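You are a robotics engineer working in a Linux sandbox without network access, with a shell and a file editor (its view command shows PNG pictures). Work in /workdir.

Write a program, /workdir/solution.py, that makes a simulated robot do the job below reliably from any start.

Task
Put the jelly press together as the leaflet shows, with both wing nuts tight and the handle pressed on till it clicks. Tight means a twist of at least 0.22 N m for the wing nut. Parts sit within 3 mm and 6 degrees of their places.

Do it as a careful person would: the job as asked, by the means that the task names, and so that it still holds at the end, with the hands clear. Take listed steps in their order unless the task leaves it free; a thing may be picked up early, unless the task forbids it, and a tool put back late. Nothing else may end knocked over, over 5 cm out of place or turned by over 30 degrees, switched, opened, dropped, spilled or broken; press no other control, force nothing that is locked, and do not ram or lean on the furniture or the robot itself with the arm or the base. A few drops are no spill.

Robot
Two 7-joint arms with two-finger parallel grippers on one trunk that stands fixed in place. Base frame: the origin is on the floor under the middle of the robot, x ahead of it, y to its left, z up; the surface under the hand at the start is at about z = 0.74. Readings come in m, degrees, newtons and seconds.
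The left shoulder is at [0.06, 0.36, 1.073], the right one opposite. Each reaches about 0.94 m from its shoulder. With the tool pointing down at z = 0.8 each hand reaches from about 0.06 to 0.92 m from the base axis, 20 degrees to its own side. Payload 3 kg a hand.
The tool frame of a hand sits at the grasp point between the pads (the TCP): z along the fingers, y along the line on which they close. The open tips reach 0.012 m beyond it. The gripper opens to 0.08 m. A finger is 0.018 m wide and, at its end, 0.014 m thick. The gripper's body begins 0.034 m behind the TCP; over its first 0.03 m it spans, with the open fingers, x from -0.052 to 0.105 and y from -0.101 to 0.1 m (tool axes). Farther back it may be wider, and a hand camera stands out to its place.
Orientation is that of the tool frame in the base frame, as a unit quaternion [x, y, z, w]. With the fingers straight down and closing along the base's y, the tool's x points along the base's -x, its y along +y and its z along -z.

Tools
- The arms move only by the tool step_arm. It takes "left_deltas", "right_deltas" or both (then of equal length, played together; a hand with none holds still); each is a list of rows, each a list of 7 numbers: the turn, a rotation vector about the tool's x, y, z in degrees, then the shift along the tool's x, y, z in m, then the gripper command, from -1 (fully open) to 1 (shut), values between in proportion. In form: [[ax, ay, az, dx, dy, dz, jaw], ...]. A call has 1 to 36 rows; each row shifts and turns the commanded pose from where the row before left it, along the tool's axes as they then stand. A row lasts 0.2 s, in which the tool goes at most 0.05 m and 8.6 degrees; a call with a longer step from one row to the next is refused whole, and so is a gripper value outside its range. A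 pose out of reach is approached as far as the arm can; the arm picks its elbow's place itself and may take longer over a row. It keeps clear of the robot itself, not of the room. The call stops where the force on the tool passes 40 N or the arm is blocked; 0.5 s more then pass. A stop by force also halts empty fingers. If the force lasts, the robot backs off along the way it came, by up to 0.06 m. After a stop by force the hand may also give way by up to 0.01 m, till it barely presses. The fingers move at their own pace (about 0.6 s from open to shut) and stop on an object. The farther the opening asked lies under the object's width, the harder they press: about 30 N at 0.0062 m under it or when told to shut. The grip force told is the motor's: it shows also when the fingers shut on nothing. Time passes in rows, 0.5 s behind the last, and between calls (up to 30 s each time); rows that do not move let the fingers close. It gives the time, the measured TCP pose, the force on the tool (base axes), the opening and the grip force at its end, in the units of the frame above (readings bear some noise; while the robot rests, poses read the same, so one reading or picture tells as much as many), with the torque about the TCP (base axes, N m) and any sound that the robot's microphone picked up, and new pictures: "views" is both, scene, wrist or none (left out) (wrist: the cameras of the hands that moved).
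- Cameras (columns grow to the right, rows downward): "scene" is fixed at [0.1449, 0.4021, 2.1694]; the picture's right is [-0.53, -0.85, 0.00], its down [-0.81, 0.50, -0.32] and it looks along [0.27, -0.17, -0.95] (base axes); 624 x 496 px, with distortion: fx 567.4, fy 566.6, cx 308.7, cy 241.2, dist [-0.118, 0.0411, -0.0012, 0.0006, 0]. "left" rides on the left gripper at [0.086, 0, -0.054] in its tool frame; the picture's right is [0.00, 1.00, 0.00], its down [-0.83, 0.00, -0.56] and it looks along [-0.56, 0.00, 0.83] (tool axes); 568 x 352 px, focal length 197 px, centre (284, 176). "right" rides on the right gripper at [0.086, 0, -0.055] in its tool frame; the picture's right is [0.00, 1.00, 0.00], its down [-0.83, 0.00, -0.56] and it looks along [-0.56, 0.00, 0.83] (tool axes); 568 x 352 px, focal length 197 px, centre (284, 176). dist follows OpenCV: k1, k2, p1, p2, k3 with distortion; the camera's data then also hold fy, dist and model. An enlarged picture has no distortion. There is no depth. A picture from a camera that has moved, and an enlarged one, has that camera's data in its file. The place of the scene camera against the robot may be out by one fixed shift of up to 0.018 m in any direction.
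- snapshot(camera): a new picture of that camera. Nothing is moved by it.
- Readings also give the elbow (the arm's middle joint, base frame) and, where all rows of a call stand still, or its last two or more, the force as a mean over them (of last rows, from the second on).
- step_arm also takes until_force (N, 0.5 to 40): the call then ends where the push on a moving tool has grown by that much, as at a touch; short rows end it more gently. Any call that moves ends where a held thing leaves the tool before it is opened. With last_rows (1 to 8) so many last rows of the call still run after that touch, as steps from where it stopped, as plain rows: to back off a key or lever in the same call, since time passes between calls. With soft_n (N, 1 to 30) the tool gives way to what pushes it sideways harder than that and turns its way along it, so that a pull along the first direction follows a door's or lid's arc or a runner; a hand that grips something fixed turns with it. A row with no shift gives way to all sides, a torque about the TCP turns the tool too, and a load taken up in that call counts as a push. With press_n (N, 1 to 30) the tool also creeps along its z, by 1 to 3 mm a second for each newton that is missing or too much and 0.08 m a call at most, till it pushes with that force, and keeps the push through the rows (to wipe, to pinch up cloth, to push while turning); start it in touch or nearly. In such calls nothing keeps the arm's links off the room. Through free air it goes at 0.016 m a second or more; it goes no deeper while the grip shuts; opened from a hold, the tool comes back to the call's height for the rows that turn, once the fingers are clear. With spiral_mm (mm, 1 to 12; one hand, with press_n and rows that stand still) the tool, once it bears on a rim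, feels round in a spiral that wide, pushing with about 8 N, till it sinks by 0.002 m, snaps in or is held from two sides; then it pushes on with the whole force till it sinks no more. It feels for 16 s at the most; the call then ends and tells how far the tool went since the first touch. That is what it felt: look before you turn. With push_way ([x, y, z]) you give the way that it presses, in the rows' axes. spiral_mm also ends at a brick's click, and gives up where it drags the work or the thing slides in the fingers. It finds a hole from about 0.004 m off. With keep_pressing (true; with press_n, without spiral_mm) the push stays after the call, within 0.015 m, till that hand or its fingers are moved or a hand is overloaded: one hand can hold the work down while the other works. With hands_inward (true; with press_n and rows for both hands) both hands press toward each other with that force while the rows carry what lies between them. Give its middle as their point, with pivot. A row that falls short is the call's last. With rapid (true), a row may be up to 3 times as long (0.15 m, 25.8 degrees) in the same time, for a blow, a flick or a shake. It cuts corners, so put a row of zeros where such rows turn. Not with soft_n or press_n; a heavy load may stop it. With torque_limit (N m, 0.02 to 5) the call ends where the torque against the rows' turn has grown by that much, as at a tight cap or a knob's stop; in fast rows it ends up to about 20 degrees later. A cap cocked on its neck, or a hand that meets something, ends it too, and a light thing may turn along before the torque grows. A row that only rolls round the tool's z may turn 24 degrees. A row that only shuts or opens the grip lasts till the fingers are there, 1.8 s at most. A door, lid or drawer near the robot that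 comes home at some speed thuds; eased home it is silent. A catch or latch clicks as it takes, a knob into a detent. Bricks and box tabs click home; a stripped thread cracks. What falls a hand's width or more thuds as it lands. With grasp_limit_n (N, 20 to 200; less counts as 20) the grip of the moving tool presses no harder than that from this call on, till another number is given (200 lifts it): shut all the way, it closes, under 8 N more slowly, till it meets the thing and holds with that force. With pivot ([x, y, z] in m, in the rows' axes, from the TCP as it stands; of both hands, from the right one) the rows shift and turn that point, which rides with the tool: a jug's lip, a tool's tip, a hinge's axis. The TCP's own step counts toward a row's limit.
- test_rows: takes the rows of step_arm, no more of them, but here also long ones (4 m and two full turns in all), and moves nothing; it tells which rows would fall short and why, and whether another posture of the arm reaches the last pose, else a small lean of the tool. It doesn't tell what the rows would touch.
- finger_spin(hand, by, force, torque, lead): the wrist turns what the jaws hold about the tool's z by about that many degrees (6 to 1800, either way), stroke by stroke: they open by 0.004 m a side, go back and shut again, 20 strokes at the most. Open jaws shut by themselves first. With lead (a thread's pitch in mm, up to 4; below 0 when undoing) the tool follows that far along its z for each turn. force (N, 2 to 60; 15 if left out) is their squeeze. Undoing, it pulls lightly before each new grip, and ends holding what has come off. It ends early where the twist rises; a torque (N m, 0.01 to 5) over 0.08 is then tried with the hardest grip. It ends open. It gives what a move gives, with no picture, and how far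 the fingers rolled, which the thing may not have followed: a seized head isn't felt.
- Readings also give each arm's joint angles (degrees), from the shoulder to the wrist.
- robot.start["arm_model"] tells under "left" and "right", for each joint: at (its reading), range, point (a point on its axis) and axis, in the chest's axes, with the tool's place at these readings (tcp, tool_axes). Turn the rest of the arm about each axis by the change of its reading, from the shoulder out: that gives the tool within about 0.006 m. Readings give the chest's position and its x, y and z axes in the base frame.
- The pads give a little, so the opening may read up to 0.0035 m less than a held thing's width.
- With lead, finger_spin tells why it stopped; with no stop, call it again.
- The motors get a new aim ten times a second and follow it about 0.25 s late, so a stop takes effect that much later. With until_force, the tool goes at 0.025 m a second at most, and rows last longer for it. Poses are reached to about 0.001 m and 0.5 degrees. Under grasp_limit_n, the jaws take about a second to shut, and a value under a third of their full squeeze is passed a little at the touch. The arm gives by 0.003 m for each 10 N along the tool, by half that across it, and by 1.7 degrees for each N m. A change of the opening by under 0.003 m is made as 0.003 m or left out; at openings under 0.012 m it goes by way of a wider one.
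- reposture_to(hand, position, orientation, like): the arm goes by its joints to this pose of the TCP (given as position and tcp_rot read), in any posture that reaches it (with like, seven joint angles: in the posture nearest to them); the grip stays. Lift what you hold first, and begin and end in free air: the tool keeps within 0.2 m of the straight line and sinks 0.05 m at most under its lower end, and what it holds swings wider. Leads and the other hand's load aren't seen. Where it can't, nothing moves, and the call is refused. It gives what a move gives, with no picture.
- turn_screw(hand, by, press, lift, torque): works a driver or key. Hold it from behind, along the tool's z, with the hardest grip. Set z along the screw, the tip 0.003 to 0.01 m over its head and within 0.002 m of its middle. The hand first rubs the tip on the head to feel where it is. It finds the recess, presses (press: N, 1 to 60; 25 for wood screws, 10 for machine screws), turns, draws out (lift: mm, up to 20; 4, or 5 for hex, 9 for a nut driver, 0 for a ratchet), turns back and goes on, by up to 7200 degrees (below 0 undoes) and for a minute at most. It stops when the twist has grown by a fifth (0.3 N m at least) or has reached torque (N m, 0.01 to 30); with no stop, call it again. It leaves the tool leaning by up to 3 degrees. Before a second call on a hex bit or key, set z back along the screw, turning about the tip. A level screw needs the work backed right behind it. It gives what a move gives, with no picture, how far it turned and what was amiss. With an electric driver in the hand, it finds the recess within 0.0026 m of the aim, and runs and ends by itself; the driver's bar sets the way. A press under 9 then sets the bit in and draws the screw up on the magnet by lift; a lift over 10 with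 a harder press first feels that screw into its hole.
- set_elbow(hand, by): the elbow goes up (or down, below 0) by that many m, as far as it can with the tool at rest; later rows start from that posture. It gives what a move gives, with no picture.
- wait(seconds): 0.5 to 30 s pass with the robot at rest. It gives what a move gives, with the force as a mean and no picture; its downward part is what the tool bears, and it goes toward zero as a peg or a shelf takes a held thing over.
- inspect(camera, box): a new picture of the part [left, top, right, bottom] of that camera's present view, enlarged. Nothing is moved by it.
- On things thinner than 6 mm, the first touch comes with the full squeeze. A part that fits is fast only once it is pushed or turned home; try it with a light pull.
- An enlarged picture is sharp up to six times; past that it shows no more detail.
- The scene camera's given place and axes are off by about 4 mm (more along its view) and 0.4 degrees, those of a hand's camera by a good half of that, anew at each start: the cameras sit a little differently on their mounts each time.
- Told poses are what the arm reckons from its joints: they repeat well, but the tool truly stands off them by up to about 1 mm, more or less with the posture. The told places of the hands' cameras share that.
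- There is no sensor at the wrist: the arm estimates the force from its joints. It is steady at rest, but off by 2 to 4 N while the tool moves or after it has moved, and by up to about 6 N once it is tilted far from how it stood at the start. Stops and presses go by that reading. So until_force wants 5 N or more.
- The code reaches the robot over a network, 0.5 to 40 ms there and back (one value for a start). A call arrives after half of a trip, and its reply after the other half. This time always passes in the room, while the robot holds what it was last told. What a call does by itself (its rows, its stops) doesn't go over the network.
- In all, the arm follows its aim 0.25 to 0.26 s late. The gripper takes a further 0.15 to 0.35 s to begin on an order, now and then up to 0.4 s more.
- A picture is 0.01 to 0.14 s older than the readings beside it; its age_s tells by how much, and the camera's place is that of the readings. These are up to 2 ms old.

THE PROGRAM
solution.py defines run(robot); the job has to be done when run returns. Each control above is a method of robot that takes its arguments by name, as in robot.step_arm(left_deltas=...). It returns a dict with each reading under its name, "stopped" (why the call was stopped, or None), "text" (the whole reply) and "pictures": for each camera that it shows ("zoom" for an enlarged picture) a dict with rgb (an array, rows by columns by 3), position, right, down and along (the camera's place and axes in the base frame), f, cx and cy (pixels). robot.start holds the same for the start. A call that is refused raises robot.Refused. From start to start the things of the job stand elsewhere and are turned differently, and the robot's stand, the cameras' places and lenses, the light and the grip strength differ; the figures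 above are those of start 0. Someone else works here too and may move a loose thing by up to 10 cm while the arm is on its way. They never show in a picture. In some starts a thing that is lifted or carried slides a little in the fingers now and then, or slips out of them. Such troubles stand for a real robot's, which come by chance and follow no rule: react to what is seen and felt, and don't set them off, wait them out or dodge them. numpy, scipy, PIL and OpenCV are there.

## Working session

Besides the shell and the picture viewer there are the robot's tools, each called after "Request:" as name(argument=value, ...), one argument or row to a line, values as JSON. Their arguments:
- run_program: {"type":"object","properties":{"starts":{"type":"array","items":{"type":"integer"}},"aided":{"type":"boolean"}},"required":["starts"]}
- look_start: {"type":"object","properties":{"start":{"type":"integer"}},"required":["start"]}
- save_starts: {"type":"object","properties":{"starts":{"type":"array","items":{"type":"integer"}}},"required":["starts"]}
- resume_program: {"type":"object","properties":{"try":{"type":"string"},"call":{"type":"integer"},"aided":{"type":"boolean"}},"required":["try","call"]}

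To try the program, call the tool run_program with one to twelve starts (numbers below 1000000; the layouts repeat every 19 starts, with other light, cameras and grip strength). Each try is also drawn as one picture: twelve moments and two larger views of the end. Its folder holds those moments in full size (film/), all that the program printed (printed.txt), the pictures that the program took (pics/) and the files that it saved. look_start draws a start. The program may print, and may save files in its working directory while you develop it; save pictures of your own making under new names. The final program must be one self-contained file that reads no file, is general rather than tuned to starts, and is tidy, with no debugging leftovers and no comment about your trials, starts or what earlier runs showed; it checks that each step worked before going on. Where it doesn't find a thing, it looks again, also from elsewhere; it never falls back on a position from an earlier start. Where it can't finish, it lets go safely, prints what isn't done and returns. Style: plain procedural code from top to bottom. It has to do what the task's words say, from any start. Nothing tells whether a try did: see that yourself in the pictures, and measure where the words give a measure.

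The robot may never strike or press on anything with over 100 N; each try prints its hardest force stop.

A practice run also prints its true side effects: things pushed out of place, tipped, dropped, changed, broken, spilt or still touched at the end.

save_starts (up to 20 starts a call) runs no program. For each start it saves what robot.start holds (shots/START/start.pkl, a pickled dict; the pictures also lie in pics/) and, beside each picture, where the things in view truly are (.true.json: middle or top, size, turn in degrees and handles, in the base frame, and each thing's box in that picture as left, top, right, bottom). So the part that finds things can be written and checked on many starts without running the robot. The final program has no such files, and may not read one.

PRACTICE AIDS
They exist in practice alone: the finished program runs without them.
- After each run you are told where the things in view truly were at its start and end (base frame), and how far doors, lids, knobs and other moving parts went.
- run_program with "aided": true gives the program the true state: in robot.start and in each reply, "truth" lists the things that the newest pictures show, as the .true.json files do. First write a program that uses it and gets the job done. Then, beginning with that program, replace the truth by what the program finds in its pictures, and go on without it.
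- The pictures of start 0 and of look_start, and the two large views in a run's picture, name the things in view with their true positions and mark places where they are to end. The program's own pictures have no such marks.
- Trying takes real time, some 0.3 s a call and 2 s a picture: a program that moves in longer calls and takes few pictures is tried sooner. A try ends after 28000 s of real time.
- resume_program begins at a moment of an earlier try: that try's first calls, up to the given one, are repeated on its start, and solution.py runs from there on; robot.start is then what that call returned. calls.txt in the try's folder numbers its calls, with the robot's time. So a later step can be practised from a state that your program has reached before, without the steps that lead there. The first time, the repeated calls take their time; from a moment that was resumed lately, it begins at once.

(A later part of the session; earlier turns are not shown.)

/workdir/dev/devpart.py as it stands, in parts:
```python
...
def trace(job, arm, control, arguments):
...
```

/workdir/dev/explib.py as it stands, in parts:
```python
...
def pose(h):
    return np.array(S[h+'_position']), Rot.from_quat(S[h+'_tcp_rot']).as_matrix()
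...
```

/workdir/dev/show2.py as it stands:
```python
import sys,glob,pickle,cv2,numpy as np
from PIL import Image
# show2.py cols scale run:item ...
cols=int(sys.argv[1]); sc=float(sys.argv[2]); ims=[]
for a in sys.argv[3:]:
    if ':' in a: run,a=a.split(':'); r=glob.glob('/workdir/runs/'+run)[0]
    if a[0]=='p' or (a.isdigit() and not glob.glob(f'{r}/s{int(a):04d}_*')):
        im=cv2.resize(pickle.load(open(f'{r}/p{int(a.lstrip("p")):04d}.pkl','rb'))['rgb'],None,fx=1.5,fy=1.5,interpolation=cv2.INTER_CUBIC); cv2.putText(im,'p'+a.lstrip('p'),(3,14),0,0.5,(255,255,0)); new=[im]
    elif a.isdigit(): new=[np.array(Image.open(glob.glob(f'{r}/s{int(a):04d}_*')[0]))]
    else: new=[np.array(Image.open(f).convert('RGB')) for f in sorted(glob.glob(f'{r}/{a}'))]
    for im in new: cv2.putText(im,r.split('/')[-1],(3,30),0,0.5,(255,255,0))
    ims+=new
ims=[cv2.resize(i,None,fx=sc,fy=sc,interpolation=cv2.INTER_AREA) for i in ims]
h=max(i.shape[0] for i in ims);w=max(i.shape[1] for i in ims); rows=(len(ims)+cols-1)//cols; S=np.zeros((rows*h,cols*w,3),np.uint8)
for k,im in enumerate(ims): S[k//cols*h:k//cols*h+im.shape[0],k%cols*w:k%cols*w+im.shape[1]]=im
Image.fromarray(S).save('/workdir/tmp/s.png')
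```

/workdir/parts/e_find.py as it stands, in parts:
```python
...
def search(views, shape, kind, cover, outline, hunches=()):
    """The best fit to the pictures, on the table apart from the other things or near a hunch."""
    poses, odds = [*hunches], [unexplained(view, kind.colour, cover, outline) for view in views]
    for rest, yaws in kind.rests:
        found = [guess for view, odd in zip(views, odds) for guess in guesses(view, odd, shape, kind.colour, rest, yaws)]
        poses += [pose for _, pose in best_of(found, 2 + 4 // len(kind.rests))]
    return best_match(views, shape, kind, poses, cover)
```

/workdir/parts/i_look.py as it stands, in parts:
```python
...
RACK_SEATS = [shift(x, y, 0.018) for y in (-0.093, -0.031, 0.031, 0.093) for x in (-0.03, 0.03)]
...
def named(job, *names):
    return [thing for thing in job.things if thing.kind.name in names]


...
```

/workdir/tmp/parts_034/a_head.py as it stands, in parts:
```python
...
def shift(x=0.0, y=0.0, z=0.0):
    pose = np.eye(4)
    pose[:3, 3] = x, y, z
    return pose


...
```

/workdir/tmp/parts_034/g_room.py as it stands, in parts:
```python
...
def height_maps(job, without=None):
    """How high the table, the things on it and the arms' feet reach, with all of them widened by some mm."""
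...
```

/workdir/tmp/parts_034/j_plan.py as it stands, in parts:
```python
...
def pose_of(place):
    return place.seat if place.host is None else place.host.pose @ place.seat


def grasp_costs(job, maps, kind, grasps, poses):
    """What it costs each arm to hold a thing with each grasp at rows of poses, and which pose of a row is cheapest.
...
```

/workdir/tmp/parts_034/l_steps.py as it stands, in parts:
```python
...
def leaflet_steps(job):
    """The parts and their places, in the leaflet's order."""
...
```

```bash
cd /workdir; ls runs/036_start123/s0*jpg | tail -22 | xargs -n1 basename | tr '\n' ' '; echo; tail -30 runs/036_start123/log.txt | cut -c1-140; python dev/show2.py 2 1 036_start123:197 $(ls runs/036_start123/s0*survey.jpg | tail -3 | sed 's/.*s0\([0-9]*\)_.*/\1/')
```

```text
s0388_survey.jpg s0390_survey.jpg s0396_survey.jpg s0398_survey.jpg s0403_survey.jpg s0405_survey.jpg s0410_survey.jpg s0412_survey.jpg s0417_survey.jpg s0419_survey.jpg s0424_survey.jpg s0426_survey.jpg s0431_survey.jpg s0433_survey.jpg s0438_survey.jpg s0440_survey.jpg s0445_survey.jpg s0447_survey.jpg s0452_survey.jpg s0454_survey.jpg s0459_survey.jpg s0461_survey.jpg 
 308 PLAN stave 1.80 left 8.00 0.14 True [0.4416 -0.3168 0.8396 h80 t165]
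 315 look_at stave 1.73 0.97 (1.1 4.1 -1.7 -0.1 0.1 0.3)
 315   own 0.90 (-0.1 -0.5 -0.0 0.0 0.0 -0.1)
 318   between 0.89 (-0.5 0.5 0.3 0.3 -0.0 0.1)
 319 gripped stave 8.00 7.20 (-1.1 -1.7 0.1 0.0 0.3 0.2)
 323   load 0.92 (1.0 0.4 1.9 -0.3 -0.4 0.1)
 323   place 0.95 (-0.6 -1.8 -0.1 0.0 -0.0 0.4)
 326   load 0.84 (-0.0 -0.0 0.1 -0.0 0.1 0.0)
 326   place 0.93 (-0.4 -0.9 -0.3 0.0 -0.0 -0.3)
 327   above (0.1 0.3 -0.6 -0.2 0.2 -0.2)
 328   down (-1.3 0.3 -2.3 0.0 0.3 0.2) (-1.8 1.2 8.8)
 331   place 0.95 (0.0 -0.5 -0.2 0.0 0.0 0.0)
 331   seated 0.92 (-0.2 0.1 0.4 -0.0 0.0 -0.5)
 331 SETBACK the stave isn't in sight
 345 search stave 0.50 0.50 [0.4748 0.3405 0.7468 h-110 t90]
 346   zoomed 0.51 0.51 [0.4786 0.3486 0.7468 h64 t90]
 360 search stave 0.69 0.69 [0.5192 0.3684 0.7468 h-142 t90]
 361   zoomed 0.69 0.69 [0.5192 0.3684 0.7468 h-142 t90]
 375 search leaflet 1.12 0.87 [0.8695 0.0994 0.7414 h2 t0]
 375 search stave 0.66 0.65 [0.5254 0.3619 0.7469 h-153 t90]
 376   zoomed 0.95 0.64 [0.3576 0.4569 0.7468 h1 t90]
 376 SETBACK the stave isn't in sight
 390 search stave 1.37 0.94 [0.4391 -0.3278 0.7468 h150 t90]
 391   zoomed 1.37 0.94 [0.4391 -0.3278 0.7468 h150 t90]
 391 SETBACK no hand can bring the stave to its place
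 405 SETBACK no hand can bring the stave to its place
 419 SETBACK no hand can bring the stave to its place
 433 SETBACK no hand can bring the stave to its place
 447 SETBACK no hand can bring the stave to its place
 461 SETBACK no hand can bring the stave to its place
```

View /workdir/tmp/s.png

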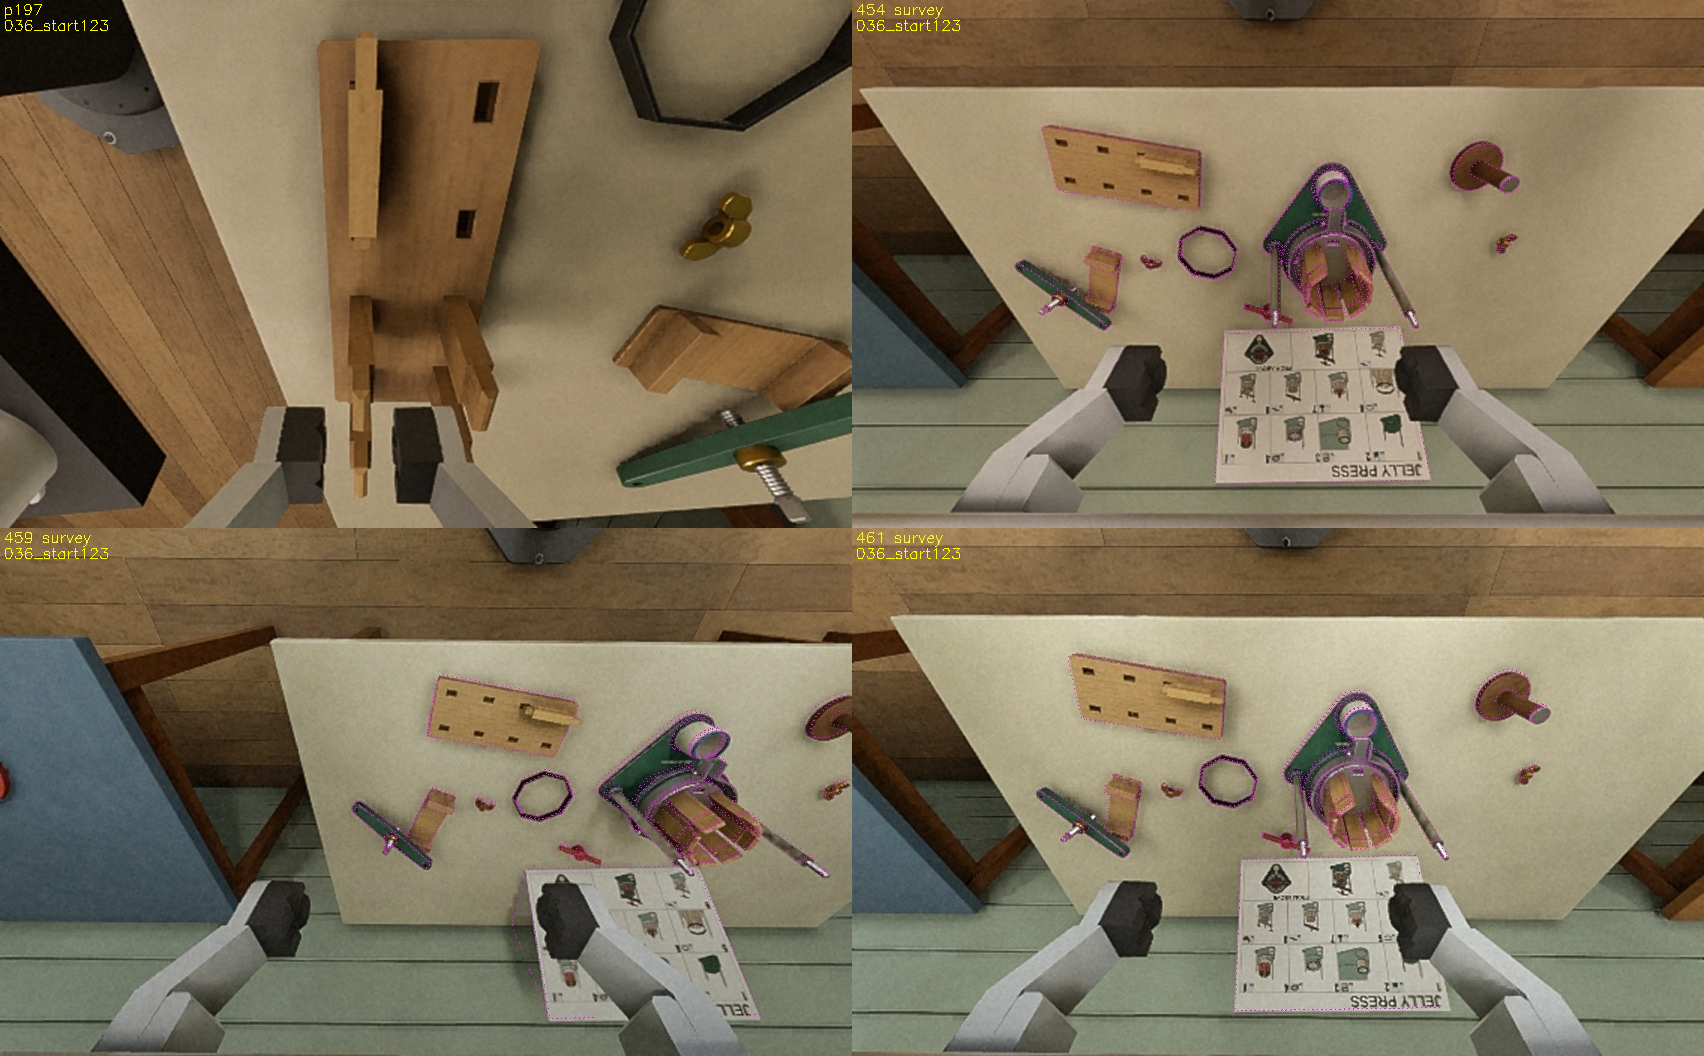

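```bash
cd /workdir; tail -62 runs/036_start132/log.txt | cut -c1-140 | grep -v "  place\|  load\|above\|down\|seated"; ls runs/036_start132/s0*jpg | xargs -n1 basename | tr '\n' ' ' | cut -c 200-2500; grep -n -A3 "^  9[89]\|^ 100" runs/036_start132/trace.txt | head -5 | cut -c1-220
```

```text
 220 PLAN stave 2.83 left 8.00 0.00 True [0.5105 -0.2458 0.8376 h90 t180]
 226 look_at stave 1.46 0.74 (-2.0 2.0 -0.6 0.0 -0.0 0.1)
 226   again 1.45 0.73 (-2.0 2.0 -0.7 0.0 -0.1 0.1)
 226   own 0.17 (-0.6 -0.0 0.0 0.0 -0.0 -0.2)
 226 SETBACK the stave isn't in the rack
 240 search stave 1.46 0.82 [0.4871 -0.2513 0.7469 h-18 t90]
 241   zoomed 1.50 0.78 [0.4869 -0.2514 0.7469 h-18 t90]
 241 PLAN stave 2.92 right 8.00 0.00 True [0.5719 -0.3717 0.8379 h90 t180]
 244 look_at stave 1.69 0.96 (2.4 2.6 -1.1 -0.1 0.1 -0.2)
 244   own 0.95 (0.0 -0.3 -0.0 -0.0 0.0 -0.0)
 247   between 0.89 (0.0 0.5 -0.1 0.3 -0.1 0.2)
 248 gripped stave 8.00 7.20 (0.1 0.6 0.6 -0.2 -0.1 0.2)
 260 PLAN stave 0.97 right 8.00 0.14 True [0.5091 -0.3740 0.8397 h89 t165]
 263 look_at stave 1.71 0.96 (0.2 -0.6 -1.2 -0.0 0.0 0.1)
 263   own 0.94 (-0.1 -0.4 -0.0 0.0 0.0 -0.1)
 266   between 0.88 (0.1 0.0 -0.3 0.2 -0.1 0.1)
 267 gripped stave 8.00 7.20 (0.8 1.3 -0.2 0.1 -0.1 -0.0)
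 280 PLAN stave 20.29 left 29.00 5.10 False [0.4130 -0.2381 0.7555 h170 t170]
 287 look_at stave 1.10 0.47 (-0.6 -5.7 1.8 -5.7 0.0 0.0)
 287   again 1.09 0.46 (-0.4 -5.7 1.4 -5.7 -0.0 0.0)
 288   wide 1.45 0.82 [0.4868 -0.2471 0.7470 h-19 t90]
 291   between 0.32 (0.4 2.0 -1.8 1.8 0.5 1.2)
 291 SETBACK the stave isn't between the fingers
 306 PLAN stave 39.95 right 29.00 5.29 False [0.4129 -0.2383 0.7565 h171 t160]
 310 look_at stave 1.21 0.67 (0.3 -4.3 0.7 -4.5 0.0 -0.0)
 310   again 1.22 0.68 (0.4 -4.3 0.7 -4.5 0.0 0.0)
 313   between 0.65 (-1.3 -0.7 0.3 -0.9 1.1 -0.3)
 314 gripped stave 29.00 28.10 (-0.2 0.6 0.2 0.1 -0.1 0.2)
 319 PLAN stave 5.70 right 29.00 5.29 False [0.4535 0.2146 0.9959 h171 t160]
 328 SETBACK no hand can bring the stave to its place
 343 SETBACK no hand can bring the stave to its place
 357 SETBACK no hand can bring the stave to its place
 371 SETBACK no hand can bring the stave to its place
 385 SETBACK no hand can bring the stave to its place
 399 SETBACK no hand can bring the stave to its place
 413 SETBACK no hand can bring the stave to its place
 427 SETBACK no hand can bring the stave to its place
 441 SETBACK no hand can bring the stave to its place
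 455 SETBACK no hand can bring the stave to its place
 469 SETBACK no hand can bring the stave to its place
pan.jpg s0059_aim_pan.jpg s0062_aim_pan.jpg s0067_seated_pan.jpg s0073_look_stave.jpg s0076_between_stave.jpg s0081_aim_stave.jpg s0084_aim_stave.jpg s0089_seated_stave.jpg s0093_look_stave.jpg s0096_between_stave.jpg s0106_survey.jpg s0108_survey.jpg s0113_survey.jpg s0115_survey.jpg s0122_look_stave.jpg s0125_between_stave.jpg s0130_aim_stave.jpg s0133_aim_stave.jpg s0138_seated_stave.jpg s0145_look_stave.jpg s0148_between_stave.jpg s0153_aim_stave.jpg s0156_aim_stave.jpg s0161_seated_stave.jpg s0172_survey.jpg s0174_survey.jpg s0179_survey.jpg s0181_survey.jpg s0184_look_stave.jpg s0187_between_stave.jpg s0193_aim_stave.jpg s0196_aim_stave.jpg s0201_seated_stave.jpg s0204_look_stave.jpg s0207_between_stave.jpg s0212_aim_stave.jpg s0215_aim_stave.jpg s0220_seated_stave.jpg s0231_survey.jpg s0233_survey.jpg s0238_survey.jpg s0240_survey.jpg s0244_look_stave.jpg s0247_between_stave.jpg s0252_aim_stave.jpg s0255_aim_stave.jpg s0260_seated_stave.jpg s0263_look_stave.jpg s0266_between_stave.jpg s0272_aim_stave.jpg s0275_aim_stave.jpg s0280_seated_stave.jpg s0288_look_stave.jpg s0291_between_stave.jpg s0297_survey.jpg s0299_survey.jpg s0304_survey.jpg s0306_survey.jpg s0310_look_stave.jpg s0313_between_stave.jpg s0319_aim_stave.jpg s0322_aim_stave.jpg s0334_survey.jpg s0336_survey.jpg s0341_survey.jpg s0343_survey.jpg s0348_survey.jpg s0350_survey.jpg s0355_survey.jpg s0357_survey.jpg s0362_survey.jpg s0364_survey.jpg s0369_survey.jpg s0371_survey.jpg s0376_survey.jpg s0378_survey.jpg s0383_survey.jpg s0385_survey.jpg s0390_survey.jpg s0392_survey.jpg s0397_survey.jpg s0399_survey.jpg s0404_survey.jpg s0406_survey.jpg s0411_survey.jpg s0413_survey.jpg s0418_survey.jpg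 s0420_survey.jpg s0425_survey.jpg s0427_survey.jpg s0432_survey.jpg s0434_survey.jpg s0439_survey.jpg s0441_survey.jpg s0446_survey.jpg s0448_survey.jpg s0453_survey.jpg s0455_survey.jpg s0460_survey.jpg s0462_survey.jpg s0467_survey.jpg s0469_survey.jpg 
71:  98 t166 right 5 {'until_force': 20} [0.5105 -0.2480 0.8602 h179 t165] w28.1 g32.7 F(-0.4 1.9 -3.1) T[0.08, 0.12, 0.02] q[12, 14, 1, 134, 4, 47, 10] 
72:  99 t168 right 5  [0.5105 -0.2478 0.9538 h179 t165] w28.1 g32.8 F(-0.7 2.2 -3.0) T[-0.04, 0.03, 0.04] q[12, 3, 1, 131, 4, 60, 11] 
73: 100 t169 right swing  [0.5195 -0.2414 0.9538 h-174 t165] w0.0 g23.8 F(0.0 0.7 -2.7) T[0.01, 0.19, 0.07] q[12, 5, 2, 129, 2, 62, 6] stopped (right hand): the held thing left the tool; the commanded pose is now the mea
74- 101 t171 right 4  [0.5190 -0.2426 0.9949 h-174 t165] w0.0 g24.0 F(0.4 1.5 -2.4) T[-0.2, 0.17, -0.12] q[12, 1, 2, 127, 2, 67, 6] 
75- 102 t172 left 1  [0.3303 0.6200 1.1502 h-135 t180] w80.2 g0.1 F(-1.8 -0.2 0.8) T[0.17, -0.25, -0.17] q[-43, -33, -1, 139, -1, 74, 2] 
```

```bash
cd /workdir; python dev/show2.py 3 0.75 036_start132:226 288 291 310 313 319 322 334 467
```

```text
(no output)
```

View /workdir/tmp/s.png

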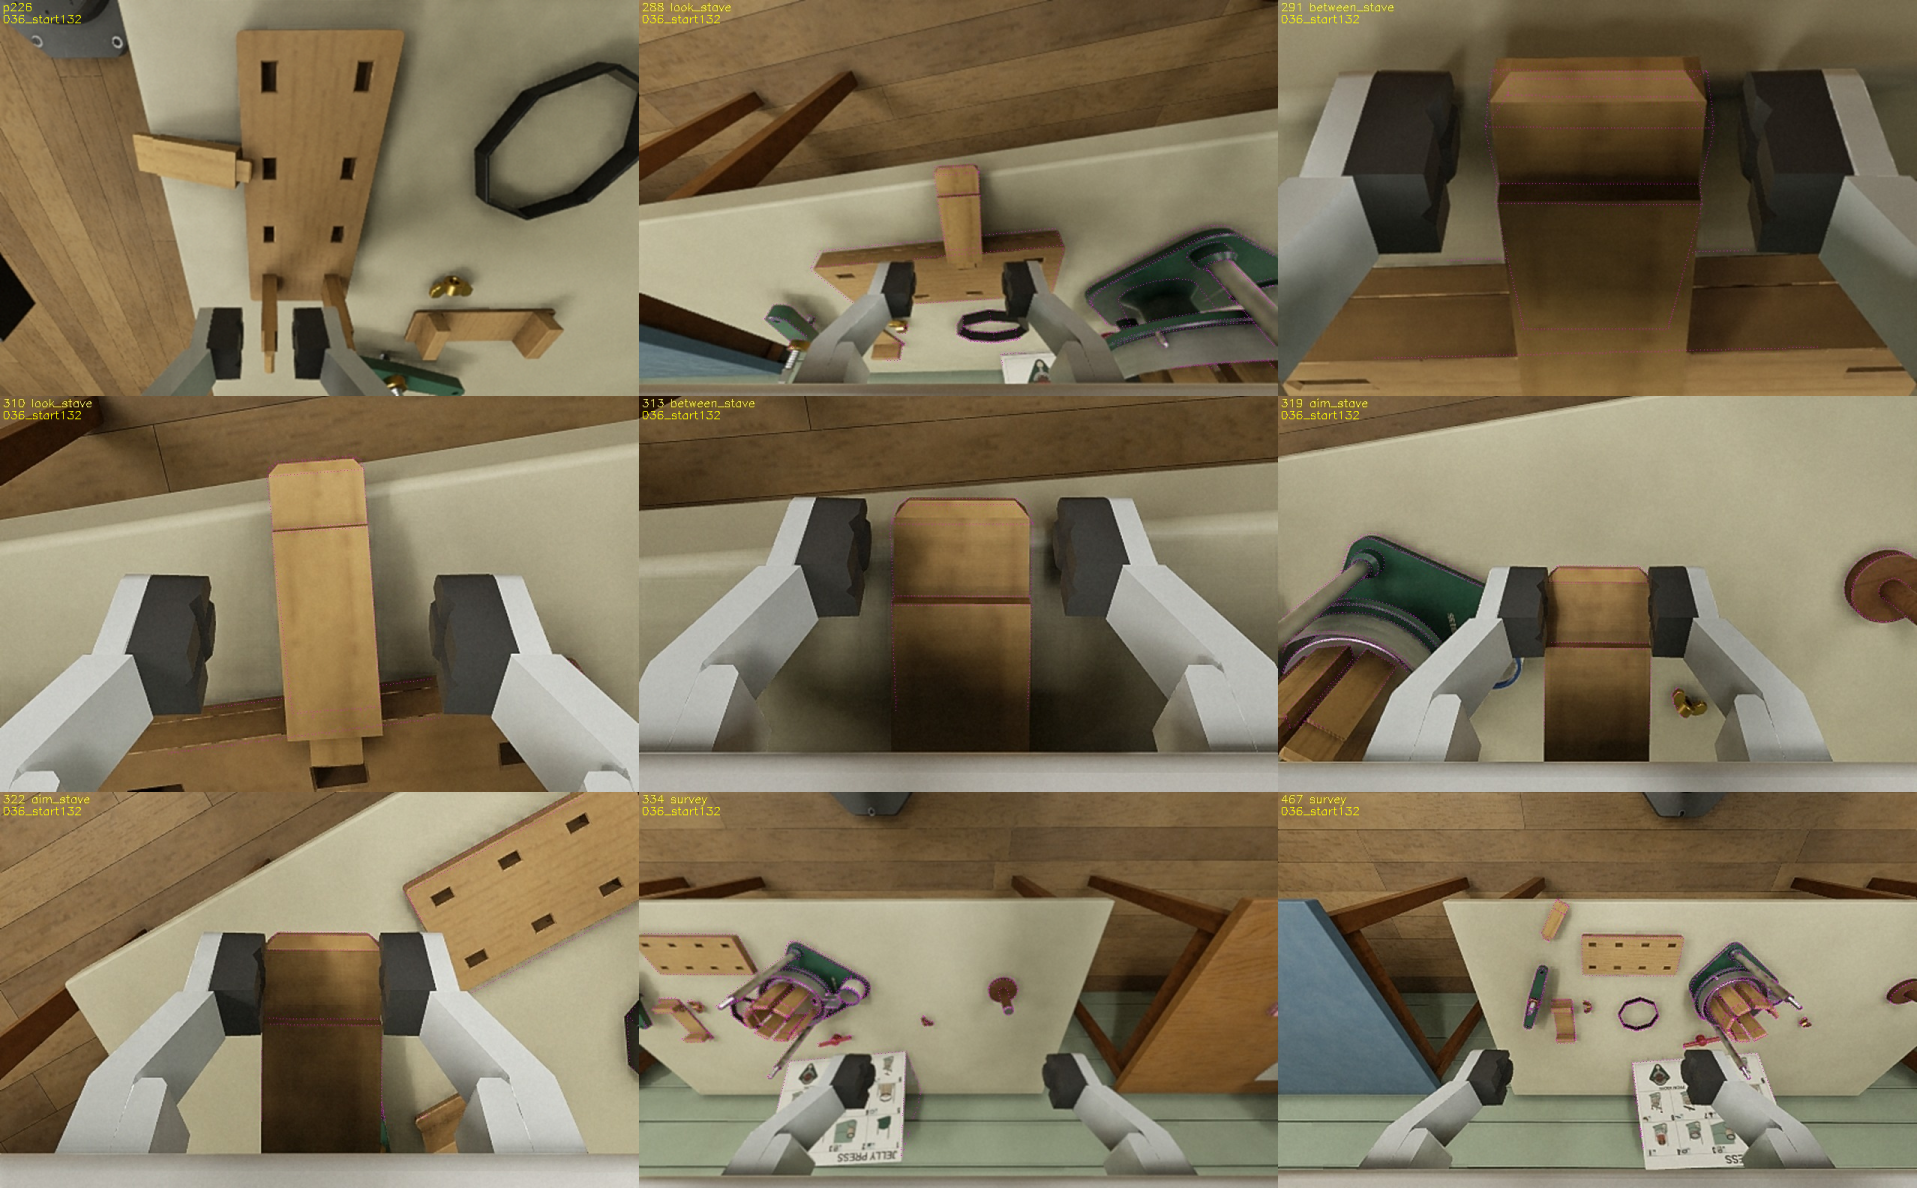

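```bash
cd /workdir/dev; cat > slips.py <<'E'
import re,glob
n=0;runs=0
for r in sorted(glob.glob('../runs/0[23]*_start*')):
    try: L=open(r+'/log.txt').read().splitlines(); T={int(l[:4]):l for l in open(r+'/trace.txt').read().splitlines()}
    except Exception: continue
    runs+=1; g=None; grips=0
    for l in L:
        if 'gripped' in l: g=l; grips+=1
        if 'left the tool' in l and g:
            c=int(l[:4]); c0=int(g[:4]); t=lambda c:int(re.search(r' t(\d+)',T[c])[1]); z=lambda c:re.search(r'\[(\S+ \S+ \S+)',T[c])[1]
            if c in T and c0 in T: print(r[8:],g.split()[2],'grip#',grips,'w',g.split()[3],'dt',t(c)-t(c0),'from',z(c0),'at',z(c),'END:',open(r+'/printed.txt').read().strip().splitlines()[-1][:30] if open(r+'/printed.txt').read().strip() else '')
print(runs)
E
python slips.py
```

```text
027_start16 nut grip# 2 w 41.60 dt 142 from 0.6101 -0.1903 0.7596 at 0.5084 0.1372 0.9753 END: Not done: handle
027_start16 nut grip# 4 w 41.60 dt 141 from 0.6109 -0.1809 0.7599 at 0.5758 -0.0400 0.9762 END: Not done: handle
028_start1 stave grip# 8 w 8.00 dt 3 from 0.5431 -0.2929 0.8369 at 0.5422 -0.2928 0.9931 END: Not done: stave, stave, stave,
028_start3 nut grip# 15 w 41.60 dt 141 from 0.4967 0.1719 0.7614 at 0.6548 0.0959 0.9761 END: Not done: nut, handle
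029_start0 ram grip# 12 w 24.00 dt 4 from 0.5117 0.5502 0.8305 at 0.5605 0.5280 0.9980 END: Not done: nut, nut, handle
029_start0 nut grip# 16 w 41.60 dt 12 from 0.8569 0.5570 0.7568 at 0.5241 0.0824 0.8513 END: Not done: nut, nut, handle
029_start0 nut grip# 18 w 41.60 dt 9 from 0.5238 0.0962 0.7566 at 0.5414 0.3321 0.9087 END: Not done: nut, nut, handle
029_start10 nut grip# 16 w 41.60 dt 139 from 0.3953 0.1973 0.7626 at 0.5598 0.1492 0.9774 END: The press is put together.
029_start10 nut grip# 20 w 41.60 dt 148 from 0.3955 0.2006 0.7625 at 0.5932 -0.0361 0.9782 END: The press is put together.
029_start11 nut grip# 16 w 41.60 dt 156 from 0.7320 -0.0741 0.7628 at 0.6673 0.1309 0.9764 END: The press is put together.
029_start11 nut grip# 18 w 41.60 dt 1 from 0.7296 -0.0732 0.7623 at 0.7293 -0.0733 0.7826 END: The press is put together.
029_start11 nut grip# 19 w 41.60 dt 145 from 0.7280 -0.0719 0.7618 at 0.4771 0.1258 0.9762 END: The press is put together.
029_start13 nut grip# 15 w 41.60 dt 143 from 0.5245 -0.1009 0.7611 at 0.6288 0.1823 0.9768 END: Not done: handle
029_start13 nut grip# 17 w 41.60 dt 256 from 0.5351 -0.1279 0.7610 at 0.6050 -0.0566 0.9802 END: Not done: handle
029_start14 nut grip# 15 w 41.60 dt 147 from 0.5334 -0.1711 0.7616 at 0.5690 0.0407 0.9773 END: The press is put together.
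029_start15 pan grip# 2 w 26.40 dt 7 from 0.6838 0.3226 0.7562 at 0.6404 0.0901 0.9994 END: Not done: nut, handle
029_start15 nut grip# 16 w 41.60 dt 6 from 0.5438 0.2351 0.7544 at 0.5307 0.2309 0.8807 END: Not done: nut, handle
029_start15 nut grip# 18 w 41.60 dt 147 from 0.7338 -0.1025 0.7605 at 0.4594 0.0238 0.9761 END: Not done: nut, handle
029_start18 nut grip# 15 w 41.60 dt 150 from 0.5400 0.2117 0.7612 at 0.7235 -0.0405 0.9771 END: The press is put together.
029_start18 nut grip# 17 w 41.60 dt 151 from 0.5351 0.2124 0.7613 at 0.5329 -0.0301 0.9767 END: The press is put together.
029_start3 nut grip# 15 w 41.60 dt 142 from 0.4905 0.1661 0.7614 at 0.6544 0.0959 0.9765 END: Not done: nut, handle
029_start4 nut grip# 16 w 41.60 dt 140 from 0.5571 -0.1489 0.7608 at 0.5972 0.1777 0.9764 END: The press is put together.
029_start4 nut grip# 20 w 41.60 dt 138 from 0.6573 -0.1538 0.7618 at 0.6052 -0.0137 0.9761 END: The press is put together.
029_start6 nut grip# 19 w 41.60 dt 137 from 0.5007 0.3303 0.7614 at 0.6152 0.1813 0.9756 END: The press is put together.
029_start6 nut grip# 22 w 41.60 dt 147 from 0.5842 -0.3598 0.7615 at 0.6010 -0.0102 0.9770 END: The press is put together.
029_start8 nut grip# 17 w 41.60 dt 1 from 0.5535 -0.0246 0.9820 at 0.5535 -0.0261 1.0033 END: Not done: nut, nut, handle
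029_start8 nut grip# 18 w 41.60 dt 2 from 0.5515 -0.0244 0.9827 at 0.5508 -0.0243 1.0031 END: Not done: nut, nut, handle
029_start8 nut grip# 19 w 41.60 dt 1 from 0.5533 -0.0248 0.9824 at 0.5544 -0.0240 1.0037 END: Not done: nut, nut, handle
029_start8 nut grip# 20 w 41.60 dt 2 from 0.5517 -0.0252 0.9820 at 0.5520 -0.0259 1.0022 END: Not done: nut, nut, handle
029_start8 nut grip# 21 w 41.60 dt 2 from 0.5502 -0.0252 0.9825 at 0.5497 -0.0253 1.0021 END: Not done: nut, nut, handle
029_start8 nut grip# 22 w 41.60 dt 1 from 0.5511 -0.0266 0.9822 at 0.5521 -0.0266 1.0034 END: Not done: nut, nut, handle
029_start8 nut grip# 23 w 41.60 dt 2 from 0.5496 -0.0258 0.9833 at 0.5510 -0.0239 1.0043 END: Not done: nut, nut, handle
029_start8 nut grip# 24 w 41.60 dt 1 from 0.5483 -0.0261 0.9822 at 0.5481 -0.0271 1.0024 END: Not done: nut, nut, handle
029_start8 nut grip# 25 w 41.60 dt 2 from 0.5472 -0.0267 0.9813 at 0.5470 -0.0283 1.0016 END: Not done: nut, nut, handle
029_start8 nut grip# 26 w 41.60 dt 2 from 0.5467 -0.0264 0.9833 at 0.5488 -0.0254 1.0043 END: Not done: nut, nut, handle
034_start0 hoop grip# 11 w 3.00 dt 3 from 0.6748 -0.0922 0.7595 at 0.6752 -0.0913 0.8963 END: The press is put together.
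034_start0 hoop grip# 12 w 3.00 dt 1 from 0.6942 -0.0177 0.7627 at 0.6944 -0.0173 0.7839 END: The press is put together.
034_start0 nut grip# 18 w 41.60 dt 3 from 0.5442 0.3279 0.7562 at 0.5446 0.3273 0.9077 END: The press is put together.
034_start1 nut grip# 15 w 41.60 dt 235 from 0.5418 0.3290 0.7575 at 0.6896 0.0928 0.9775 END: The press is put together.
034_start16 cup grip# 1 w 54.00 dt 2 from 0.5144 0.3508 0.7799 at 0.5147 0.3506 0.8567 END: The press is put together.
034_start16 stave grip# 9 w 8.00 dt 3 from 0.4588 -0.1940 0.8376 at 0.4586 -0.1939 0.9479 END: The press is put together.
034_start16 nut grip# 18 w 41.60 dt 3 from 0.7057 -0.0994 0.7561 at 0.7051 -0.0997 0.8333 END: The press is put together.
034_start2 nut grip# 15 w 41.60 dt 229 from 0.5843 -0.0605 0.7567 at 0.5090 0.2183 0.9758 END: The press is put together.
035_start101 nut grip# 15 w 41.60 dt 1 from 0.7227 0.4157 0.7586 at 0.7221 0.4168 0.7669 END: The press is put together.
035_start101 nut grip# 19 w 41.60 dt 241 from 0.5045 0.3330 0.7572 at 0.6157 0.1801 0.9767 END: The press is put together.
035_start113 hoop grip# 11 w 3.00 dt 6 from 0.7110 -0.2898 0.7599 at 0.6749 -0.1787 1.0045 END: The press is put together.
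035_start95 nut grip# 16 w 41.60 dt 3 from 0.5373 0.3294 0.7577 at 0.5366 0.3293 0.8955 END: The press is put together.
035_start98 nut grip# 19 w 41.60 dt 224 from 0.4864 0.1653 0.7567 at 0.6454 -0.0965 0.9767 END: The press is put together.
035_start99 stave grip# 10 w 8.00 dt 1 from 0.4551 -0.3244 0.8373 at 0.4546 -0.3244 0.8574 END: The press is put together.
036_start116 nut grip# 16 w 41.60 dt 215 from 0.5861 -0.0584 0.7576 at 0.5078 0.2191 0.9764 END: The press is put together.
036_start119 nut grip# 17 w 41.60 dt 239 from 0.6768 -0.0769 0.7575 at 0.5874 0.2407 0.9764 END: The press is put together.
036_start123 stave grip# 6 w 8.00 dt 5 from 0.4616 -0.1967 0.8378 at 0.4620 -0.1959 1.0710 END: Not done: stave, hoop, ram, be
036_start124 nut grip# 18 w 41.60 dt 229 from 0.3914 0.1982 0.7573 at 0.5941 -0.0364 0.9770 END: The press is put together.
036_start124 nut grip# 18 w 41.60 dt 235 from 0.3914 0.1982 0.7573 at 0.5940 -0.0363 0.9770 END: The press is put together.
036_start128 nut grip# 20 w 41.60 dt 2 from 0.5015 0.3440 0.7566 at 0.5017 0.3447 0.7762 END: The press is put together.
036_start129 stave grip# 9 w 8.00 dt 3 from 0.4648 -0.4009 0.8384 at 0.4645 -0.4019 0.9132 END: The press is put together.
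036_start132 stave grip# 4 w 29.00 dt 4 from 0.5108 -0.2480 0.8398 at 0.5195 -0.2414 0.9538 END: Not done: stave, hoop, ram, be
60
```

```bash
cd /workdir/dev; cat > t35.py <<'E'
from t16 import *
job=at_call('036_start132',343); t=[t for t in named(job,'stave') if t.host is None][0]
why(job,t)
place=leaflet_steps(job)[9][1]; maps=height_maps(job,t); kind=t.kind
rack,=named(job,'rack')
for seat in RACK_SEATS[:3]:
    c=grasp_costs(job,maps,kind,kind.grasps,(shift(z=.0)@rack.pose@seat@kind.twins)[None])[0][0]
    print(np.round(c,1))
print(np.round(grasp_costs(job,maps,kind,kind.grasps,(t.pose@kind.twins)[None])[0][0],1))
print(np.round(grasp_costs(job,maps,kind,kind.grasps,(pose_of(place)@kind.twins)[None])[0][0],1))
E
python t35.py; grep -A12 "slipped" ../runs/034_start16/log.txt | grep -i "stave" | head -20
```

```text
stave [0.4900 -0.4760 0.7468 h150 t90]
[[inf inf inf inf inf inf 2.2 inf inf inf inf inf inf inf inf inf 4.9 3.8
  3.  inf 3.1 3.8 3.3 4.6 6.3 8.3]
 [inf inf 3.9 2.5 1.4 0.7 0.4 0.6 1.2 2.2 3.6 5.3 7.4 inf inf inf inf inf
  4.5 inf 4.8 inf 4.7 5.5 7.4 9.3]]
[[inf inf inf inf inf 1.  0.6 0.8 inf inf inf inf inf inf inf inf inf 2.3
  1.5 1.2 1.4 2.3 3.2 4.5 6.2 8.2]
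 [inf inf 3.9 2.5 1.4 1.2 0.6 0.5 1.2 2.2 3.6 5.3 7.4 inf inf inf inf 3.4
  1.3 1.  0.9 3.  4.4 5.1 6.8 9.3]]
[[inf inf inf inf 1.8 1.  inf inf inf inf inf inf inf inf inf inf 4.1 2.3
  1.5 inf 1.7 2.3 3.3 4.6 6.3 8.3]
 [inf inf 3.8 2.4 1.3 0.7 0.3 0.5 1.1 2.1 3.5 5.3 7.4 inf inf 4.3 2.9 1.9
  1.3 0.7 0.9 1.5 2.5 3.9 6.5 inf]]
[[inf inf inf inf inf inf inf inf inf inf inf inf inf inf inf inf inf inf
  inf inf inf inf inf inf inf inf]
 [inf inf inf inf inf inf inf inf inf inf inf inf inf inf inf inf inf inf
  inf inf inf inf inf inf inf inf]]
[[inf inf inf inf 3.9 0.7 0.4 0.6 3.5 inf inf inf inf inf inf inf inf inf
  inf inf inf inf inf inf inf inf]
 [inf inf inf inf 3.7 0.8 0.5 0.7 3.8 inf inf inf inf inf inf inf inf inf
  inf inf inf inf inf inf inf inf]]
 241 SETBACK the stave slipped out of the fingers
 255 PLAN stave 2.85 right 8.00 0.14 True [0.4598 -0.1892 0.8403 h-96 t165]
 258 look_at stave 1.40 0.91 (-1.2 -1.4 -1.9 -0.0 0.2 0.3)
 262 gripped stave 8.00 7.30 (-0.1 -0.5 -0.1 0.1 -0.1 0.1)
```

```bash
cd /workdir; sed -n 28,85p runs/036_start120/log.txt | cut -c1-170; awk '$1>=71 && $1<=104' runs/036_start120/trace.txt | cut -c1-190
```

```text
  39   place 0.78 (0.1 0.1 -0.3 0.1 0.1 0.1)
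  39   place 0.78 (0.2 0.1 -0.3 0.1 0.1 0.1)
  40   above (0.2 -0.2 -0.8 0.3 -0.2 -0.3)
  41   down (-0.3 -0.1 -0.6 0.1 0.0 -0.3) (1.3 -1.9 -0.5)
  44   place 0.85 (-0.2 0.2 -0.1 0.1 0.1 0.0)
  44   seated 0.94 (0.1 0.0 0.9 0.1 -0.1 -0.3)
  44 PLAN pan 2.02 left 26.40 0.00 True [0.5153 0.3634 0.7568 h164 t180]
  52 look_at pan 1.40 0.83 (-22.4 -1.0 -1.9 -0.1 0.2 133.9)
  52 PLAN pan 7.76 left 26.40 2.02 True [0.6393 0.2861 0.7580 h-62 t165]
  57 look_at pan 0.67 0.41 (22.3 20.7 -0.3 -0.0 -0.1 118.1)
  57   again 1.20 0.77 (34.0 38.0 -0.2 -0.3 -0.0 114.0)
  57 PLAN pan 8.78 left 26.40 2.02 True [0.6654 0.4784 0.7580 h52 t165]
  62 look_at pan 1.11 0.66 (-2.7 -0.7 0.2 0.0 0.2 133.9)
  62   again 1.34 0.86 (-2.7 -0.6 0.4 0.1 0.1 111.5)
  62 PLAN pan 24.79 left 26.93 7.65 False [0.5254 0.4178 0.7647 h165 t166]
  67 look_at pan 1.53 0.91 (-2.8 -0.7 -0.7 -0.2 0.0 0.1)
  70   between 0.82 (-0.1 0.7 0.2 0.4 -0.0 -0.0)
  71 gripped pan 26.93 27.80 (-0.6 0.5 -0.9 0.3 -0.2 0.1)
  75   load 0.48 (1.5 -0.3 -2.8 -0.8 -0.1 1.2)
  75   load again 0.52 (-0.5 -1.1 0.5 -3.5 -1.6 0.5)
  75   load again 0.82 (-6.2 -1.5 0.9 -9.5 32.1 1.4)
  75 PLAN pan 16.18 left 26.93 7.65 False [0.4492 0.2572 0.8884 h-119 t166]
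  78   load 0.62 (-6.5 0.1 -1.8 0.5 6.4 -0.4)
  78 PLAN pan 16.31 left 26.93 7.65 False [0.5802 0.3543 1.0666 h13 t158]
  79   STOP stopped (left hand): the force on the tool passed its limit at 40 N (the readings are from after the stop); th
  79 SETBACK the left arm was stopped on its way
  87 PLAN pan 18.47 left 26.93 7.65 False [0.3300 0.6204 1.1501 h-135 t180]
  90   STOP stopped (left hand): the force on the tool passed its limit at 52 N (the readings are from after the stop); th
  90 SETBACK the left arm was stopped on its way
  97 PLAN pan 18.64 left 26.93 7.65 False [0.3298 0.6199 1.1502 h-135 t180]
 102   load 0.62 (-4.7 0.1 -2.7 1.7 7.6 1.9)
 102   load again 0.77 (-3.8 0.7 -1.6 -1.4 -23.8 -0.5)
 102 PLAN pan 16.75 left 26.93 7.65 False [0.5751 0.3841 0.8844 h30 t151]
 104   load 0.45 (3.8 -0.7 0.6 2.4 -0.6 0.8)
 104   load again 0.59 (-0.4 -0.9 -0.3 0.1 29.1 -1.2)
 104 PLAN pan 8.19 left 26.93 7.65 False [0.5620 0.4048 0.8808 h43 t175]
 107   load 0.40 (-0.0 -0.2 0.4 0.7 -3.5 0.2)
 107   load again 0.49 (-1.5 -0.3 1.5 0.8 -2.0 0.9)
 107   load again 0.55 (3.1 0.1 0.0 2.6 -18.4 1.7)
 107   load again 0.68 (6.4 0.9 -2.6 1.0 23.5 1.6)
 107 PLAN pan 16.51 left 26.93 7.65 False [0.5453 0.3908 0.9613 h43 t175]
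 110   load 0.37 (-1.1 0.0 -3.0 0.3 -0.8 0.6)
 110   load again 0.42 (8.5 0.2 3.8 -0.0 -5.0 0.7)
 110   load again 0.73 (-0.1 0.1 2.5 0.1 18.2 -0.1)
 110 PLAN pan 16.89 left 26.93 7.65 False [0.5406 0.3863 0.9626 h44 t151]
 113   load 0.40 (1.4 -0.2 -0.3 -1.1 15.6 -0.4)
 113   load again 0.68 (-2.3 -0.2 3.8 -0.1 26.2 0.0)
 113 PLAN pan 24.64 left 26.93 7.65 False [0.5422 0.3882 0.9639 h45 t133]
 116   load 0.38 (0.5 0.3 -1.4 0.0 14.2 0.3)
 116   load again 0.56 (0.5 0.2 1.2 0.4 21.6 0.5)
 116 PLAN pan 9.56 left 26.93 7.65 False [0.5662 0.3557 0.9634 h15 t107]
 119   load 0.49 (2.7 0.1 -2.0 -0.3 4.4 -0.3)
 122   above (-1.5 0.3 -0.6 -0.2 -0.7 0.1)
 123   down (-1.4 0.3 -0.8 -0.3 -0.5 0.1) (2.2 -0.4 2.3)
 125 PLAN pan 1.96 left 26.40 0.00 True [0.5196 0.3619 0.8714 h43 t130]
 130 look_at pan 0.41 0.26 (6.5 -3.0 -3.7 -2.6 2.6 -92.7)
 130   again 1.32 0.91 (0.1 44.8 -38.3 50.2 -0.2 0.3)
 130 PLAN pan 2.10 left 26.40 0.00 True [0.5505 0.3917 0.7560 h44 t180]
  71 t150 left 1  [0.5262 0.4206 0.7647 h165 t166] w27.8 g31.7 F(3.2 -1.6 3.7) T[-0.19, 0.22, 0.06] q[-3, 26, -3, 136, -27, 26, 3] 
  72 t151 left 5 {'until_force': 20} [0.5268 0.4211 0.7835 h165 t166] w26.6 g31.3 F(0.0 -0.5 -2.9) T[-0.22, 0.19, 0.04] q[-4, 23, -2, 136, -26, 29, 2] 
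  73 t153 left 6  [0.5265 0.4212 0.8889 h165 t166] w26.3 g31.3 F(1.4 -1.6 -5.1) T[0.04, 0.51, -0.03] q[-5, 8, 0, 138, -19, 43, -5] 
  74 t155 left swing  [0.4492 0.2572 0.8884 h-119 t166] w26.3 g30.8 F(-1.2 0.1 -3.4) T[-0.34, 0.09, 0.03] q[6, 0, 7, 147, 10, 45, 66] 
  76 t162 left 13  [0.4493 0.2559 1.1336 h-119 t166] w26.3 g31.1 F(1.1 -1.6 -5.1) T[0.06, 0.12, 0.03] q[5, -20, 6, 128, 8, 84, 69] 
  77 t168 left swing  [0.5802 0.3543 1.0666 h13 t158] w26.3 g30.4 F(0.4 -0.3 -3.8) T[0.07, -0.08, 0.1] q[-1, 9, 0, 105, 5, 88, -169] 
  79 t172 left swing  [0.5936 0.3378 0.9163 h2 t152] w26.3 g30.7 F(3.1 0.6 12.8) T[0.05, -0.02, -0.12] q[1, 25, 0, 106, 2, 78, -177] stopped (left hand): the force on the tool passed its lim
  80 t174 left 5  [0.5909 0.3379 0.9500 h2 t152] w26.3 g31.4 F(0.8 -2.1 -3.9) T[0.13, -0.01, -0.08] q[1, 22, 1, 105, 2, 82, -177] 
  81 t175 right 1  [0.3303 -0.6196 1.1498 h135 t180] w79.5 g0.0 F(3.2 -2.6 -1.3) T[0.45, 0.33, -0.24] q[-42, -33, -1, 139, -1, 74, 2] 
  82 t178 left swing  [0.4958 0.5249 1.0779 h113 t166] w26.3 g31.1 F(0.7 -0.8 -5.7) T[0.0, -0.05, 0.05] q[-16, -6, -5, 122, 1, 78, -88] 
  83 t180 left swing  [0.3300 0.6204 1.1501 h-135 t180] w26.3 g31.1 F(0.0 -0.3 -3.4) T[-0.02, -0.17, 0.13] q[-43, -33, -1, 139, -1, 74, 1] 
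  84 t183 right swing  [0.3903 -0.3599 1.1898 h-180 t180] w79.5 g0.1 F(2.3 -1.0 0.8) T[0.3, 0.05, -0.25] q[0, -42, 0, 139, 0, 82, 0] 
  86 t185 right swing  [0.4199 -0.0209 1.1900 h180 t180] w79.5 g0.0 F(3.2 -0.8 -0.6) T[0.1, 0.09, -0.33] q[41, -12, 2, 115, 0, 77, 43] 
  88 t191 right swing  [0.4943 -0.3620 1.1751 h158 t180] w79.5 g0.0 F(4.8 -2.5 -0.9) T[0.37, 0.45, -0.27] q[0, -23, 0, 127, 0, 76, 22] 
  89 t193 right swing  [0.3295 -0.6206 1.1506 h135 t180] w79.5 g0.1 F(4.5 0.2 -0.2) T[0.07, 0.26, -0.27] q[-43, -33, -1, 139, -1, 74, 2] 
  90 t197 left swing  [0.4934 0.4447 0.9080 h93 t152] w26.3 g31.3 F(-1.5 0.4 -0.8) T[0.0, 0.25, 0.23] q[-18, 2, 0, 143, 38, 48, -134] stopped (left hand): the force on the tool passed its li
  91 t199 left 5  [0.4930 0.4459 0.9478 h93 t153] w26.3 g31.0 F(0.3 0.2 -5.6) T[0.02, 0.03, 0.21] q[-18, -3, -1, 143, 35, 52, -130] 
  92 t200 right 1  [0.3302 -0.6201 1.1504 h135 t180] w79.5 g0.0 F(3.3 0.0 -2.2) T[0.06, 0.31, -0.3] q[-42, -33, -1, 139, -1, 74, 2] 
  93 t204 left swing  [0.3298 0.6199 1.1502 h-135 t180] w26.3 g31.0 F(0.5 -0.4 -5.7) T[0.05, 0.11, 0.08] q[-43, -33, 0, 139, 0, 74, 2] 
  94 t206 right swing  [0.3906 -0.3595 1.1899 h-180 t180] w79.5 g0.1 F(3.5 -1.8 -2.3) T[0.3, 0.16, -0.22] q[0, -42, 0, 139, 0, 83, 0] 
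  96 t208 right swing  [0.4199 -0.0205 1.1905 h180 t180] w79.5 g0.1 F(3.3 -1.0 -1.1) T[0.2, 0.26, -0.33] q[41, -12, 2, 114, 0, 78, 43] 
  98 t214 right swing  [0.4939 -0.3617 1.1761 h158 t180] w79.5 g0.0 F(3.9 -0.6 -1.9) T[0.13, 0.25, -0.28] q[0, -23, 0, 127, 0, 76, 22] 
  99 t216 right swing  [0.3291 -0.6193 1.1503 h135 t180] w79.5 g0.0 F(3.3 -1.1 -1.6) T[0.33, 0.42, -0.17] q[-42, -34, -1, 139, -1, 74, 2] 
 100 t218 left swing  [0.4881 0.5416 1.0436 h127 t165] w26.3 g30.9 F(1.2 -0.3 -4.0) T[0.12, -0.11, 0.19] q[-24, -5, -1, 126, 6, 72, -81] 
 101 t221 left swing  [0.5751 0.3841 0.8844 h30 t151] w26.3 g30.6 F(3.4 1.6 2.7) T[-0.03, 0.38, -0.05] q[-8, 24, 1, 112, 12, 71, -163] 
 103 t226 left swing  [0.5620 0.4048 0.8808 h43 t175] w26.3 g31.3 F(-0.8 1.4 -2.7) T[-0.34, 0.21, -0.01] q[-3, 12, -2, 133, 5, 39, -147] 
```

```bash
cd /workdir; python dev/show2.py 3 0.75 036_start120:52 57 62 67 70 75 78 113 130
```

```text
(no output)
```

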